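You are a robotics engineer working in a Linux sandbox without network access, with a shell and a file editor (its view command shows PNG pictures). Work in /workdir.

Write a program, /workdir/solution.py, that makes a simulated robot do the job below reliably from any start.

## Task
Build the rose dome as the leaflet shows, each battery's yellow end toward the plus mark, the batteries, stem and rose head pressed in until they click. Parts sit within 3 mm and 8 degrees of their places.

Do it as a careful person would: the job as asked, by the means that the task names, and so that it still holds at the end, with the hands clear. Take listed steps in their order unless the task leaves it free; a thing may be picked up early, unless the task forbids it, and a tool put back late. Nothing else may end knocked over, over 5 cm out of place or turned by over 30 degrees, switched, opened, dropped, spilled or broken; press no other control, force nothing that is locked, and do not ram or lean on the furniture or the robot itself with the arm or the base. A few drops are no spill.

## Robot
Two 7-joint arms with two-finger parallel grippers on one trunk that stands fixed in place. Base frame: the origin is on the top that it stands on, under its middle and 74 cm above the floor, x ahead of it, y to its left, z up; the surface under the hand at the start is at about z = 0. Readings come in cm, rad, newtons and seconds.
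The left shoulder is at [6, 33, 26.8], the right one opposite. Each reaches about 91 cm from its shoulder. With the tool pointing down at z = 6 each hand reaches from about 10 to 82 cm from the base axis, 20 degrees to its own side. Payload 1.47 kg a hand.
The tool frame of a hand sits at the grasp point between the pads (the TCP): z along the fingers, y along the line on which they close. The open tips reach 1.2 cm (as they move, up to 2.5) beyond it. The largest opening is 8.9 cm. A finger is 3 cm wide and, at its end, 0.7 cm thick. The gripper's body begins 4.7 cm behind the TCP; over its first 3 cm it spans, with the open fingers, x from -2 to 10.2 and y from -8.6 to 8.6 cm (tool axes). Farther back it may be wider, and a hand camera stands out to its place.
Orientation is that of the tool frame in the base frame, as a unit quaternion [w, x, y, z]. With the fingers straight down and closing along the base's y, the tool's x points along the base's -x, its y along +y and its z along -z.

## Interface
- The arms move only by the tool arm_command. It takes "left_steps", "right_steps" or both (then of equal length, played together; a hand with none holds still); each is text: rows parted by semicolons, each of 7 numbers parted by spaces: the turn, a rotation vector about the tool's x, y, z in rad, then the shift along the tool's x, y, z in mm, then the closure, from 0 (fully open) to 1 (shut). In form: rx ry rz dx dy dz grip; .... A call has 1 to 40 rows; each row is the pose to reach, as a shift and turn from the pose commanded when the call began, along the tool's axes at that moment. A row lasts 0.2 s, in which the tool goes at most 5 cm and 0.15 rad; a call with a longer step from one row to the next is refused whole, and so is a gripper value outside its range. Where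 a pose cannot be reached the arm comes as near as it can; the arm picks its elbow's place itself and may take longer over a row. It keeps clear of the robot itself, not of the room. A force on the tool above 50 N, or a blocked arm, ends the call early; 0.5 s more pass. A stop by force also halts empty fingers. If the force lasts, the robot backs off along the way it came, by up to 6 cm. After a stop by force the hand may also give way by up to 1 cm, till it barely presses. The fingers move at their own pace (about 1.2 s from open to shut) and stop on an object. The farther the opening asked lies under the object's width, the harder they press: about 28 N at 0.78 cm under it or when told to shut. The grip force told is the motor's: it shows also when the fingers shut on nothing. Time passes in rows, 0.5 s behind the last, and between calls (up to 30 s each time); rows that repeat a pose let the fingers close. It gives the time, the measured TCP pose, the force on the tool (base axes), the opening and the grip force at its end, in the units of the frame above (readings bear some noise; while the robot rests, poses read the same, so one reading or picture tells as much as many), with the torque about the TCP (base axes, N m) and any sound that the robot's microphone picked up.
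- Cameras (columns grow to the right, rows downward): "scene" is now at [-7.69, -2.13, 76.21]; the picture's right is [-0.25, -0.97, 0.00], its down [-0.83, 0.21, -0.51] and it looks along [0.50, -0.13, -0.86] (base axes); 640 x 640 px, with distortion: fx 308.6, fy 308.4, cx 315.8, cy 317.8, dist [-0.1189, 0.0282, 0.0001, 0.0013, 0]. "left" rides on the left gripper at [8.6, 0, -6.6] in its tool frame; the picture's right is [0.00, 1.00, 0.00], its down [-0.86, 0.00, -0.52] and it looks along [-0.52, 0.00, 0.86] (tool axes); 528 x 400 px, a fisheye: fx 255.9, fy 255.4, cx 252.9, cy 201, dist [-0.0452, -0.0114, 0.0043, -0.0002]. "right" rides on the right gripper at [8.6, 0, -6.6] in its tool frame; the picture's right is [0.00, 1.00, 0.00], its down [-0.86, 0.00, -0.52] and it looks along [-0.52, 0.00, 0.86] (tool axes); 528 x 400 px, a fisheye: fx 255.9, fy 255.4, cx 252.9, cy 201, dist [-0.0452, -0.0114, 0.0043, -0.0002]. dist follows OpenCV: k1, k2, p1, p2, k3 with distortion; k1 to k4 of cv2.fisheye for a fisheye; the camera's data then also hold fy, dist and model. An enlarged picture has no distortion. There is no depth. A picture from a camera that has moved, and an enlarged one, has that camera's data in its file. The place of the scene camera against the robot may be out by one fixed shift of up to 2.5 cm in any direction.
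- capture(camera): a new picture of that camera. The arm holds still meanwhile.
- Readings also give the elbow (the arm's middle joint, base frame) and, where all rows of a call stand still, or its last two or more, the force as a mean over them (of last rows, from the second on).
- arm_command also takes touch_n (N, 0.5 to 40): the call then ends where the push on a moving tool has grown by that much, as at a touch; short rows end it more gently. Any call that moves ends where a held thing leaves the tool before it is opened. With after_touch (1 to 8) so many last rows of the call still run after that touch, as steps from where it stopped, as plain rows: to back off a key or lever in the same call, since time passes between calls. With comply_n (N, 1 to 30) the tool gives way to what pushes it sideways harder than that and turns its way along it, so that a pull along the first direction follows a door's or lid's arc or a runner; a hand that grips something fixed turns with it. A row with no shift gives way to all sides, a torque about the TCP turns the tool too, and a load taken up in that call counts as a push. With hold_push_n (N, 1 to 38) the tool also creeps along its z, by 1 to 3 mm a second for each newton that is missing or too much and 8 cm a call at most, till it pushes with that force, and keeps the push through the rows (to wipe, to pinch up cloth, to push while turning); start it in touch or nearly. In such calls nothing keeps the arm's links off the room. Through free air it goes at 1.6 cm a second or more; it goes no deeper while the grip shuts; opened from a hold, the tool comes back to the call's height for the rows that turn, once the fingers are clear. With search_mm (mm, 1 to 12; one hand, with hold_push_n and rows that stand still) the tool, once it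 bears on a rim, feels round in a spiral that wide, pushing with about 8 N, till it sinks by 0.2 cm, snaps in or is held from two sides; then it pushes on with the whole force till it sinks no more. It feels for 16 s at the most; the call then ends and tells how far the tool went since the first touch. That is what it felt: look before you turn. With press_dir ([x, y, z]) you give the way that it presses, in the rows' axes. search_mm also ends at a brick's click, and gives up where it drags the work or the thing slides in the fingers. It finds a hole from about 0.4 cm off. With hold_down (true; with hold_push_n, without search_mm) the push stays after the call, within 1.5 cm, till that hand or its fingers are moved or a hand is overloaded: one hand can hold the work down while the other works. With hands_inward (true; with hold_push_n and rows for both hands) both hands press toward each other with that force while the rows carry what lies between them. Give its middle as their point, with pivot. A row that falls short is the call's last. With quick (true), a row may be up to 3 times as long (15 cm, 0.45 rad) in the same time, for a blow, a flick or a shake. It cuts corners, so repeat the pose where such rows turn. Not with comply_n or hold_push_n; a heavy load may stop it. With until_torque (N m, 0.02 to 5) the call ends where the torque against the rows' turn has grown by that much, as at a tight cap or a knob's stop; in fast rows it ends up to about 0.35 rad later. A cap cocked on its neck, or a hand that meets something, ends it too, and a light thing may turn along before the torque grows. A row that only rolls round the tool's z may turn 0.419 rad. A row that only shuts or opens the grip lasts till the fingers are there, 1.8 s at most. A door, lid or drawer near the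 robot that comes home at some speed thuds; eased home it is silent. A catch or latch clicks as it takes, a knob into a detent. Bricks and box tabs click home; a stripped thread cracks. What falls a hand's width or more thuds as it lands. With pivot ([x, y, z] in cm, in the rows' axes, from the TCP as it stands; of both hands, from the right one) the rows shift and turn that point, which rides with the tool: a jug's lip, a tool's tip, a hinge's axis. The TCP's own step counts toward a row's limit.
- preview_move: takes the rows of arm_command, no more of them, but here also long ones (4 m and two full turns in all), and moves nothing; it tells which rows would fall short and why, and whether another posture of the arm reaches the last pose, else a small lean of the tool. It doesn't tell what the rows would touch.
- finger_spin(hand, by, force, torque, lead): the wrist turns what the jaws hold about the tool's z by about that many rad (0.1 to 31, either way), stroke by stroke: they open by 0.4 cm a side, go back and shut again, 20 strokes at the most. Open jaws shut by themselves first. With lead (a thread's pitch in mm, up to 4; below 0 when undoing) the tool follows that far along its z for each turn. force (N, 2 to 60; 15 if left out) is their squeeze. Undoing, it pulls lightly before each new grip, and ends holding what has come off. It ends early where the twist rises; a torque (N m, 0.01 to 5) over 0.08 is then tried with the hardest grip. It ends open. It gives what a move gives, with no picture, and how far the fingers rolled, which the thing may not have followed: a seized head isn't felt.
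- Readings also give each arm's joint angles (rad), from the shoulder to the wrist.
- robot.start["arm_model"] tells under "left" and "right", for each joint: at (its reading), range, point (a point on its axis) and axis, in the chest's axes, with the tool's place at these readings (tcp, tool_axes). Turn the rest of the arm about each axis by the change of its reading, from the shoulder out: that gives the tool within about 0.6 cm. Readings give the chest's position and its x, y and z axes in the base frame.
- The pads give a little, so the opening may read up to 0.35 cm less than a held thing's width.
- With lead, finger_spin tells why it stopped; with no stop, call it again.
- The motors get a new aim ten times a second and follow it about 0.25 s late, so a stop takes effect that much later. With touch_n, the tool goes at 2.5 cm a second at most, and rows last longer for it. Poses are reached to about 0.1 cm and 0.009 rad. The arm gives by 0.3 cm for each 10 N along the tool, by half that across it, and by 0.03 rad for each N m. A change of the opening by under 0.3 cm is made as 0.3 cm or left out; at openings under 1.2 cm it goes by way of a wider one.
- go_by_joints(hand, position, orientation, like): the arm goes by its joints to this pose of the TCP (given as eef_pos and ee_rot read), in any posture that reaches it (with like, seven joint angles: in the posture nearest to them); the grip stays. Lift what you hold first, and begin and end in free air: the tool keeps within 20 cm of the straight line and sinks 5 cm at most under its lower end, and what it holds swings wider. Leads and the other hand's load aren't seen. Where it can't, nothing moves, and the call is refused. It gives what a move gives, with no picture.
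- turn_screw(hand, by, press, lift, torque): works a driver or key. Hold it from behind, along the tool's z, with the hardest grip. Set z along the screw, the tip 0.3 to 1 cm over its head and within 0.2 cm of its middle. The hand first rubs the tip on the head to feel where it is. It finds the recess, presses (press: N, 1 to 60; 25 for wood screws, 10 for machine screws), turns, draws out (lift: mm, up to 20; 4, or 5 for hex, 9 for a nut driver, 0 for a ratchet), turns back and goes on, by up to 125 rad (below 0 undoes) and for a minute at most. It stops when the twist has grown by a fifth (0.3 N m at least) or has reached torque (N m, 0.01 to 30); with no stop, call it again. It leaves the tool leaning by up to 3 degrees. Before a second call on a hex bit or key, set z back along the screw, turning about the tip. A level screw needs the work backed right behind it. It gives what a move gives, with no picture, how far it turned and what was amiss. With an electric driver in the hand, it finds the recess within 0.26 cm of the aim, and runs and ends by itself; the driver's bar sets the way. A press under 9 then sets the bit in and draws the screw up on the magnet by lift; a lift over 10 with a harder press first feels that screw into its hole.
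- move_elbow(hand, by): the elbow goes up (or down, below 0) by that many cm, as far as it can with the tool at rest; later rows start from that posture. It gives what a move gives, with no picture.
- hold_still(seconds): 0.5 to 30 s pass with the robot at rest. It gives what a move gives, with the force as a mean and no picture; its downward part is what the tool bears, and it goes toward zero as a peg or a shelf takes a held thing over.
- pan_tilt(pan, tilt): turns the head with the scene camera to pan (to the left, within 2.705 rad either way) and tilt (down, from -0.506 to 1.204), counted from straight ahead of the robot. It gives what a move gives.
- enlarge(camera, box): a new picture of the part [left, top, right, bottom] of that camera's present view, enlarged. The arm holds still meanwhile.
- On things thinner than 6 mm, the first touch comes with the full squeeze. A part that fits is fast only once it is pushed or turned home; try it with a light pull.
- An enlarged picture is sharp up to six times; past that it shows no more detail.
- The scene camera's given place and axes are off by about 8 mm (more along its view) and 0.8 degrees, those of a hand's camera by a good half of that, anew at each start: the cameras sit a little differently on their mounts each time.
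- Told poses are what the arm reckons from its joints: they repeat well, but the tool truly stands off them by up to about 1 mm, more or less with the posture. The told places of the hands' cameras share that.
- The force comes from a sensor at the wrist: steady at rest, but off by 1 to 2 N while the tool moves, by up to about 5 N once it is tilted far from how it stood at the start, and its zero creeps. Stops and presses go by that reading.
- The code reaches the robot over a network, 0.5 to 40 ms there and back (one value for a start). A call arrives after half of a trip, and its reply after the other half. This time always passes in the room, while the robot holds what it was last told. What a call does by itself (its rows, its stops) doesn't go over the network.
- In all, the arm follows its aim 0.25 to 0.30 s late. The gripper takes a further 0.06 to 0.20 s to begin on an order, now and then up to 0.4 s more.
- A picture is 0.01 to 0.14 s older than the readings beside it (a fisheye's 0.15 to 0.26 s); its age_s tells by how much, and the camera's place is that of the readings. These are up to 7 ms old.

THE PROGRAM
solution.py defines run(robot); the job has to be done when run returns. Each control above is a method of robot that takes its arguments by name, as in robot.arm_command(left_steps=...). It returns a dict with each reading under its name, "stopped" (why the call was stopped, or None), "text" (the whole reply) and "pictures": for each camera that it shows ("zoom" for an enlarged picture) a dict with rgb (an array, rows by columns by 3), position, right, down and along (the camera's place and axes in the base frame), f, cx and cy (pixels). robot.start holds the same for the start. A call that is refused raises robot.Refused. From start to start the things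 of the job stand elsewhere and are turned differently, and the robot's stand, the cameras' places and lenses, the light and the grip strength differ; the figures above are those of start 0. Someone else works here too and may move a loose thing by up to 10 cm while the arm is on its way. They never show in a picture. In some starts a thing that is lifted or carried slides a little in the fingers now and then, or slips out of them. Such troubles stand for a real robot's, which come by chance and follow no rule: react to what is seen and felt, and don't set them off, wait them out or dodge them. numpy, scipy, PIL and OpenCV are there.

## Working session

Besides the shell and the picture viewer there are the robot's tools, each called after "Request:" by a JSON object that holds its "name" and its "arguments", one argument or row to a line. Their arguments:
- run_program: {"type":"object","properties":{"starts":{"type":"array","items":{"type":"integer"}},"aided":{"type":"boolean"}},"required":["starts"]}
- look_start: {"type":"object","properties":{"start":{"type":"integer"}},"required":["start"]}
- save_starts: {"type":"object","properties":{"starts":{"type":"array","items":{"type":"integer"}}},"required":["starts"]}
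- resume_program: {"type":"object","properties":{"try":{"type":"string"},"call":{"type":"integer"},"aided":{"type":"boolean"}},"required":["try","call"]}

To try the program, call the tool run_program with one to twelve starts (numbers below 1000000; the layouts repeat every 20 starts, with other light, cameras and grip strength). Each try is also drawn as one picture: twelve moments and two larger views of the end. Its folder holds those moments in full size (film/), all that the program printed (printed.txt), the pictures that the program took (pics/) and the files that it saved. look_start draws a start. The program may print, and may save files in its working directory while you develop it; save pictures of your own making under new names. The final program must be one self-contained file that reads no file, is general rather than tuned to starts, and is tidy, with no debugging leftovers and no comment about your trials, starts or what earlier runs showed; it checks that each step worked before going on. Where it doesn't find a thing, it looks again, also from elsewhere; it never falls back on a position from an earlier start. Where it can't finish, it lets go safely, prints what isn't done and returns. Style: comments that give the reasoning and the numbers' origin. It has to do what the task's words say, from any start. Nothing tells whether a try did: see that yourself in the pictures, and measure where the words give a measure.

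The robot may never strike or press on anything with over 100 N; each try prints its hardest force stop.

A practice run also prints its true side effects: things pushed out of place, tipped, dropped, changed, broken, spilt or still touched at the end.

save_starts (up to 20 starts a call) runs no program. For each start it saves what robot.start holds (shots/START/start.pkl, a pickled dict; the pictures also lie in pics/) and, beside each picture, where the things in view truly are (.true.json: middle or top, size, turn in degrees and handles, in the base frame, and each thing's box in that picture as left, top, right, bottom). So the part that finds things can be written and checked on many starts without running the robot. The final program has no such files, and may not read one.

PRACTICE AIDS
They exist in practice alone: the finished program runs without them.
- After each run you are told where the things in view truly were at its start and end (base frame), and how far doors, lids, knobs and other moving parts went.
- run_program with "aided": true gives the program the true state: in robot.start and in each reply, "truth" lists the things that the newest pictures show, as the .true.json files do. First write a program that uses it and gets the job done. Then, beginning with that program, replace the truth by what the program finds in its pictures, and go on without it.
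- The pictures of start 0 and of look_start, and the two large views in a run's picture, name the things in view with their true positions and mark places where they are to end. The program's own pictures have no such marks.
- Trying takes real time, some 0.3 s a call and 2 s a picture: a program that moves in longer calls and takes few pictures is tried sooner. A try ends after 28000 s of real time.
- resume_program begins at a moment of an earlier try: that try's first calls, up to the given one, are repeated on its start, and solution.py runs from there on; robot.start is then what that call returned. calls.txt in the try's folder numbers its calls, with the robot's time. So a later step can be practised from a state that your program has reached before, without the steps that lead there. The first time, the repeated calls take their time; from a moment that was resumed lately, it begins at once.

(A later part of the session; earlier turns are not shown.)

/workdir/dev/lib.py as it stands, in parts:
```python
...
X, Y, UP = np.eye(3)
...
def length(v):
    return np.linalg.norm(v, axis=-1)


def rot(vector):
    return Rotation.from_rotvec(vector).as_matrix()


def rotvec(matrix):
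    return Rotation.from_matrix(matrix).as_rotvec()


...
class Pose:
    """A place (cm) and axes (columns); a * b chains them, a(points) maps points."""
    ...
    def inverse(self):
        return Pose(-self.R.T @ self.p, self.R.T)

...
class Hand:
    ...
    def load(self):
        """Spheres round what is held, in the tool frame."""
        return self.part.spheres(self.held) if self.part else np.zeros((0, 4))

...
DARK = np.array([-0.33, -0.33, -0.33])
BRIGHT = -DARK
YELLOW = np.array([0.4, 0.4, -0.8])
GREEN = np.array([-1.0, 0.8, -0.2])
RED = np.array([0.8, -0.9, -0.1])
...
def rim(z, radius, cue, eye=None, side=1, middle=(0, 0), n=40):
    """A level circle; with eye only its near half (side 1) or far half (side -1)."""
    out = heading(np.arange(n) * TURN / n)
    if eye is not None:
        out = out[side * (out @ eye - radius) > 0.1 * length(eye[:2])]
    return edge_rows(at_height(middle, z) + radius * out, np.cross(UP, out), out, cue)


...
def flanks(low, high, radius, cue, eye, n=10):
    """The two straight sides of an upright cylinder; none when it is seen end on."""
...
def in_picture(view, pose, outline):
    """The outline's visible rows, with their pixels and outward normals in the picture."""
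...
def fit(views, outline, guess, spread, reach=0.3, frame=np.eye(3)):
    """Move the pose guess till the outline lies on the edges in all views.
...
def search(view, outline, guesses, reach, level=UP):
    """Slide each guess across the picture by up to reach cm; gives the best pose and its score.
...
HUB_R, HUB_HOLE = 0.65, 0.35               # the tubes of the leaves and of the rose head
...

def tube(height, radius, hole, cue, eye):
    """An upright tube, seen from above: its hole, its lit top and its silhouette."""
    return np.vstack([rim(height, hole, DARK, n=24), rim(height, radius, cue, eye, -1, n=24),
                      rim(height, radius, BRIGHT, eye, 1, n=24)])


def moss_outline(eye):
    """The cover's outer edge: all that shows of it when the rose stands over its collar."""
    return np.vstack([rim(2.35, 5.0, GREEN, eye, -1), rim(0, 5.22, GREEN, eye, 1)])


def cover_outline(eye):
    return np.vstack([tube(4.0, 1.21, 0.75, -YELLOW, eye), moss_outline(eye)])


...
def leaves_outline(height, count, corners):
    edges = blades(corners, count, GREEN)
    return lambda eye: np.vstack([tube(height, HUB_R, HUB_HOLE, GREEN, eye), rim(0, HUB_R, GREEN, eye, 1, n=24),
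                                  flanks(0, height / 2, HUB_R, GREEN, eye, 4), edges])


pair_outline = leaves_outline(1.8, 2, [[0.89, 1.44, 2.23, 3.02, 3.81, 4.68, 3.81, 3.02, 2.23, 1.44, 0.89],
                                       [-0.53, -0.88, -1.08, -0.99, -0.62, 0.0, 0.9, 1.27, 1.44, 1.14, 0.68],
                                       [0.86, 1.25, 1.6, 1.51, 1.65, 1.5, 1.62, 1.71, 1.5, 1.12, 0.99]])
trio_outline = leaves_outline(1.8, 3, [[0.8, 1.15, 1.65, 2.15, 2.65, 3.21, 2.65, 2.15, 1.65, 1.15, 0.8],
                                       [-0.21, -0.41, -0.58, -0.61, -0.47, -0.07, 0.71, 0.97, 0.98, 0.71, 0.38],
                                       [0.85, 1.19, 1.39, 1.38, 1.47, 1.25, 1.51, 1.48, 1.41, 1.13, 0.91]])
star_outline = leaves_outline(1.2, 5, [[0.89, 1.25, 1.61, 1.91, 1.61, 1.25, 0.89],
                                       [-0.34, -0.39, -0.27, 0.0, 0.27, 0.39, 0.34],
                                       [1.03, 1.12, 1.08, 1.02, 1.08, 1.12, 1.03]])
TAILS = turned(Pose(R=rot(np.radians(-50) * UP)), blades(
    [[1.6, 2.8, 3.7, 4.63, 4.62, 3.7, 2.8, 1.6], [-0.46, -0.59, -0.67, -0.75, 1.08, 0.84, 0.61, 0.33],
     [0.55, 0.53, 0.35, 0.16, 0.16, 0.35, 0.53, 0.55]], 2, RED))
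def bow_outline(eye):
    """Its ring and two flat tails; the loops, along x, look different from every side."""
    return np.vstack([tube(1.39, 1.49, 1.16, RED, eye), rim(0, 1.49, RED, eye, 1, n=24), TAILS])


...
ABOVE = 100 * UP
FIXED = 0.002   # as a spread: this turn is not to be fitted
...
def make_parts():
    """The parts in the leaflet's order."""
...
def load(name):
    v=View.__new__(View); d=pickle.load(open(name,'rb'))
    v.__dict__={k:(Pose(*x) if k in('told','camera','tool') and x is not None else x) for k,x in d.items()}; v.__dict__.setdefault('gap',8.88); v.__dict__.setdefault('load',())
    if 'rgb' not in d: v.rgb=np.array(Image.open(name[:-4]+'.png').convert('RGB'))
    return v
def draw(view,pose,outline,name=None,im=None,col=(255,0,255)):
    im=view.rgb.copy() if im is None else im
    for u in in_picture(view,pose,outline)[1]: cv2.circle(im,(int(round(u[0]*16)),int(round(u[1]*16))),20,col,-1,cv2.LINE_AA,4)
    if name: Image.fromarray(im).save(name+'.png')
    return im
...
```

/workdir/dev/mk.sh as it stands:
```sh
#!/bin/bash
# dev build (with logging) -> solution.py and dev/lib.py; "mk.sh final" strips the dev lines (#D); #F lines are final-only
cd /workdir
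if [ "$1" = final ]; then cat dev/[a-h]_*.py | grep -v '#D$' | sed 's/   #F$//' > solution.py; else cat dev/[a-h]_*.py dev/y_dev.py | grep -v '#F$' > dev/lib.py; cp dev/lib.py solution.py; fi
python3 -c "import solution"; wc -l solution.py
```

View /tmp/a.jpg

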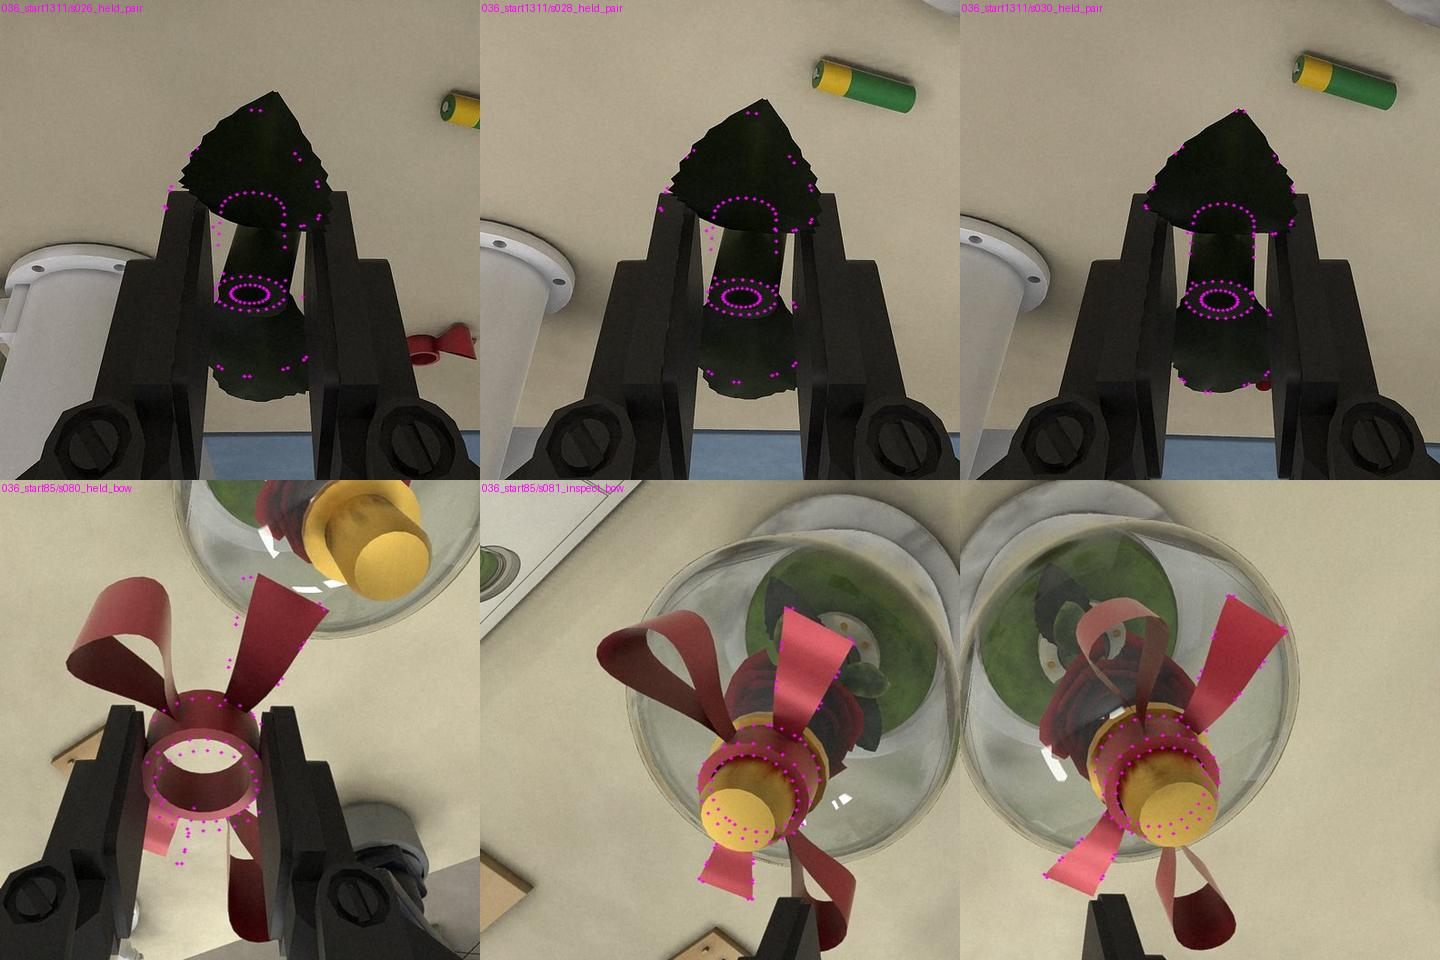

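```bash
cd /workdir && export OMP_NUM_THREADS=1 && python3 - <<'E'
import sys; sys.path.insert(0,'dev'); from ed import *
cut('d_parts.py',"def tube(","def moss_outline",'''def mouth(z, way, radius, hole, cue, eye):
    """The open end of a tube at height z, facing up (way 1) or down: its hole, its lit face and its silhouette."""
    face_shows = way * (eye[2] - z) > 0
    edge = rim(z, radius, cue, eye, -1 if face_shows else 1, n=24)
    edge[:, 8] = way
    if way * (eye[2] - z) < 0.2 * length(eye[:2]):
        return edge
    return np.vstack([rim(z, hole, DARK, n=24), rim(z, radius, BRIGHT, eye, 1, n=24), edge])


def tube(height, radius, hole, cue, eye):
    """A short upright tube, seen from any side."""
    # Through a wide hole one sees the edge of its far end against what lies behind.
    near, far = (height, 0) if eye[2] > height / 2 else (0, height)
    through = rim(far, hole, -cue, n=24)
    sights = through[:, :3] + (eye - through[:, :3]) * (near - far) / (eye[2] - far)
    return np.vstack([mouth(height, 1, radius, hole, cue, eye), mouth(0, -1, radius, hole, cue, eye),
                      through[length(sights[:, :2]) < hole - 0.15]])


''')
sub('d_parts.py',"tube(4.0, 1.21, 0.75, -YELLOW, eye)","mouth(4.0, 1, 1.21, 0.75, -YELLOW, eye)")
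sub('d_parts.py','''    return lambda eye: np.vstack([tube(height, HUB_R, HUB_HOLE, GREEN, eye), rim(0, HUB_R, GREEN, eye, 1, n=24),
                                  flanks(0, height / 2, HUB_R, GREEN, eye, 4), edges])''','''    return lambda eye: np.vstack([edges, tube(height, HUB_R, HUB_HOLE, GREEN, eye), flanks(0, 0.8, HUB_R, GREEN, eye, 4)])''')
sub('d_parts.py',"np.vstack([tube(1.39, 1.49, 1.16, RED, eye), rim(0, 1.49, RED, eye, 1, n=24), TAILS])","np.vstack([tube(1.39, 1.49, 1.16, RED, eye), TAILS])")
E
dev/mk.sh; cat > /tmp/t3.py <<'E'
import sys,glob; sys.path.insert(0,'dev')
from lib import *
import importlib.util
P={p.name.split()[-1]:p for p in make_parts()}
print(len(pair_outline(ABOVE)),len(trio_outline(ABOVE)),len(star_outline(ABOVE)),len(bow_outline(ABOVE)))
def new(self,view,guess):
    outline,frame=self.held_outline,view.tool.R
    def explained(found): return found[1]*len(in_picture(view,found[0],outline)[0])
    tight=np.array([0.3,0.15,0.04,0.02,0.05,0.1 if self.turns else FIXED])
    stayed=fit([view],outline,guess,tight,frame=frame)
    pinch=guess(guess.inverse()(view.tool(1.5*UP))*[0,0,1])
    turns=[(a,b,c) for a in(-.2,-.1,0,.1,.2) for b in(-.15,0,.15) for c in((-.12,0,.12) if self.turns else (0,))]
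    starts=[search(view,outline,[Pose(pinch,rot(frame@t))*Pose(-pinch)*guess],1.3,view.tool.axis) for t in turns]
    starts.sort(key=lambda s:-s[1])
    moved=max((fit([view],outline,s,np.maximum(tight,[0,0,.15,.08,.08,0]),frame=frame) for s,_ in starts[:5]),key=explained)
    return stayed,moved,explained(moved)/max(explained(stayed),1)
for n in sys.argv[1:]:
  for f in sorted(glob.glob(f'runs/03[46]_start*/v*held_{n}0.pkl'))[:14]+glob.glob(f'runs/036_start1311/v*held_{n}0.pkl')*(n=='pair'):
    v=load(f); g=Pose(*pickle.load(open(f.replace('/v','/m').replace('0.pkl','.pkl'),'rb'))[0]); t0=time.time()
    (a,sa),(b,sb),r=new(P[n],v,g); d=lambda p:f'{(p.p-g.p)@v.tool.R} {np.degrees(rotvec(p.R@g.R.T)@v.tool.R).round(1)}'
    print(f[7:23],n,'%.2f %.2f x%.2f'%(sa,sb,r),d(b),'%.0fs'%(time.time()-t0))
    if n=='bow': draw(v,b,P[n].held_outline,'/tmp/b'+f[14:16])
E
(python3 /tmp/t3.py bow pair > /tmp/o1.txt &) ; python3 /tmp/t3.py trio | cut -c1-110; sleep 20; cat /tmp/o1.txt
```

```text
2181 solution.py
88 108 108 76
4_start63/v044_h trio 0.71 0.69 x0.97 [-0.13 -0.    0.12] [-0.3 -0.3  0.1] 2s
4_start65/v048_h trio 0.64 0.70 x1.09 [-0.12 -0.    0.12] [0.2 0.4 0.5] 2s
4_start67/v044_h trio 0.59 0.61 x1.04 [0.   0.01 0.  ] [-0.2  0.2 -0.2] 2s
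4_start68/v044_h trio 0.60 0.59 x0.99 [-0.05 -0.    0.07] [-0.2  0.5  0.2] 2s
4_start71/v044_h trio 0.63 0.64 x1.01 [-0.04 -0.    0.03] [0.1 0.  0.5] 2s
4_start73/v044_h trio 0.66 0.69 x1.04 [-0.07 -0.02  0.07] [0.6 0.1 0.3] 2s
4_start76/v044_h trio 0.71 0.73 x1.04 [-0.06 -0.    0.05] [ 0.  -0.  -0.1] 2s
6_start1216/v032 trio 0.67 0.70 x1.04 [-0.05 -0.01  0.04] [0.2 0.1 0. ] 2s
6_start1305/v032 trio 0.71 0.72 x1.00 [-0.06 -0.    0.06] [ 0.2 -0.1 -0.2] 2s
6_start1311/v036 trio 0.58 0.63 x1.09 [-0.1  -0.02  0.09] [0.8 0.1 0.8] 2s
6_start83/v044_h trio 0.70 0.71 x1.02 [-0.07 -0.    0.06] [0.4 0.1 0.4] 2s
6_start85/v051_h trio 0.68 0.71 x1.04 [-0.01 -0.02  0.01] [0.6 0.1 0.2] 2s
88 108 108 76
6_start83/v070_h bow 0.39 0.45 x1.18 [-0.02  0.    0.01] [ 5.8 -1.   1.1] 1s
6_start85/v080_h bow 0.21 0.39 x1.84 [ 0.33 -0.11  0.03] [5.7 0.7 4.9] 1s
4_start63/v038_h pair 0.69 0.71 x1.02 [-0.07  0.03  0.06] [-0.9 -0.2  0.3] 2s
4_start65/v040_h pair 0.57 0.61 x1.09 [ 0.03 -0.09  0.01] [3.4 1.3 0.4] 2s
4_start67/v038_h pair 0.60 0.59 x0.98 [ 0.02  0.   -0.  ] [0.3 0.9 0.5] 1s
4_start68/v038_h pair 0.62 0.60 x0.98 [-0.05 -0.02  0.05] [ 0.7 -0.1  0.1] 2s
4_start71/v038_h pair 0.64 0.64 x1.01 [ 0.02 -0.   -0.02] [ 0.1  0.1 -0. ] 2s
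4_start73/v038_h pair 0.61 0.64 x1.06 [-0.02  0.01  0.07] [-0.7  1.4  0.9] 2s
4_start76/v038_h pair 0.60 0.67 x1.12 [-0.13 -0.03  0.1 ] [ 0.7 -0.4  0.5] 2s
6_start1107/v022 pair 0.62 0.62 x1.00 [ 0.    0.02 -0.  ] [-0.4  0.   0.2] 1s
6_start1113/v026 pair 0.51 0.56 x1.11 [-0.06  0.01  0.06] [-0.5  0.   0.7] 2s
6_start1216/v026 pair 0.68 0.69 x1.02 [-0.07 -0.01  0.05] [ 0.3 -0.3  0. ] 2s
6_start1305/v026 pair 0.48 0.61 x1.31 [-0.07 -0.16  0.01] [ 5.4 -1.6  1. ] 2s
6_start1311/v026 pair 0.31 0.73 x2.31 [-0.37  0.38  0.08] [-10.2  -7.    3.8] 1s
6_start1311/v028 pair 0.37 0.66 x1.77 [-0.31  0.25  0.1 ] [-7.  -5.4  2.7] 2s
6_start1311/v030 pair 0.62 0.62 x1.00 [ 0.02  0.06 -0.02] [-2.1 -0.1  0.5] 2s
6_start1311/v028 pair 0.37 0.66 x1.77 [-0.31  0.25  0.1 ] [-7.  -5.4  2.7] 1s
6_start1311/v026 pair 0.31 0.73 x2.31 [-0.37  0.38  0.08] [-10.2  -7.    3.8] 1s
6_start1311/v030 pair 0.62 0.62 x1.00 [ 0.02  0.06 -0.02] [-2.1 -0.1  0.5] 1s
```

```bash
cd /workdir; wc -l dev/*.py; ls runs | tail -20
```

```text
   124 dev/a_geom.py
   417 dev/b_arm.py
   309 dev/c_cam.py
    30 dev/cal0.py
   186 dev/d_parts.py
    23 dev/dims.py
    17 dev/dims2.py
   364 dev/e_things.py
     4 dev/ed.py
   113 dev/f_table.py
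    62 dev/fake.py
   197 dev/g_cell.py
   393 dev/h_job.py
    15 dev/held_test.py
    48 dev/leaf0.py
  2181 dev/lib.py
    63 dev/lib0.py
    12 dev/mont.py
    12 dev/mosaic.py
     4 dev/resume.py
    38 dev/rose0.py
    36 dev/scan0.py
    22 dev/scan1.py
    26 dev/sum.py
   944 dev/survey_prog.py
     7 dev/truth.py
   175 dev/x_exp.py
  1392 dev/xlib.py
    80 dev/y_dev.py
  7294 total
034_start65
034_start67
034_start68
034_start71
034_start73
034_start76
034_start79
035_start1001
036_start1001
036_start1103
036_start1107
036_start1113
036_start1208
036_start1216
036_start1305
036_start1311
036_start1409
036_start1417
036_start83
036_start85
```

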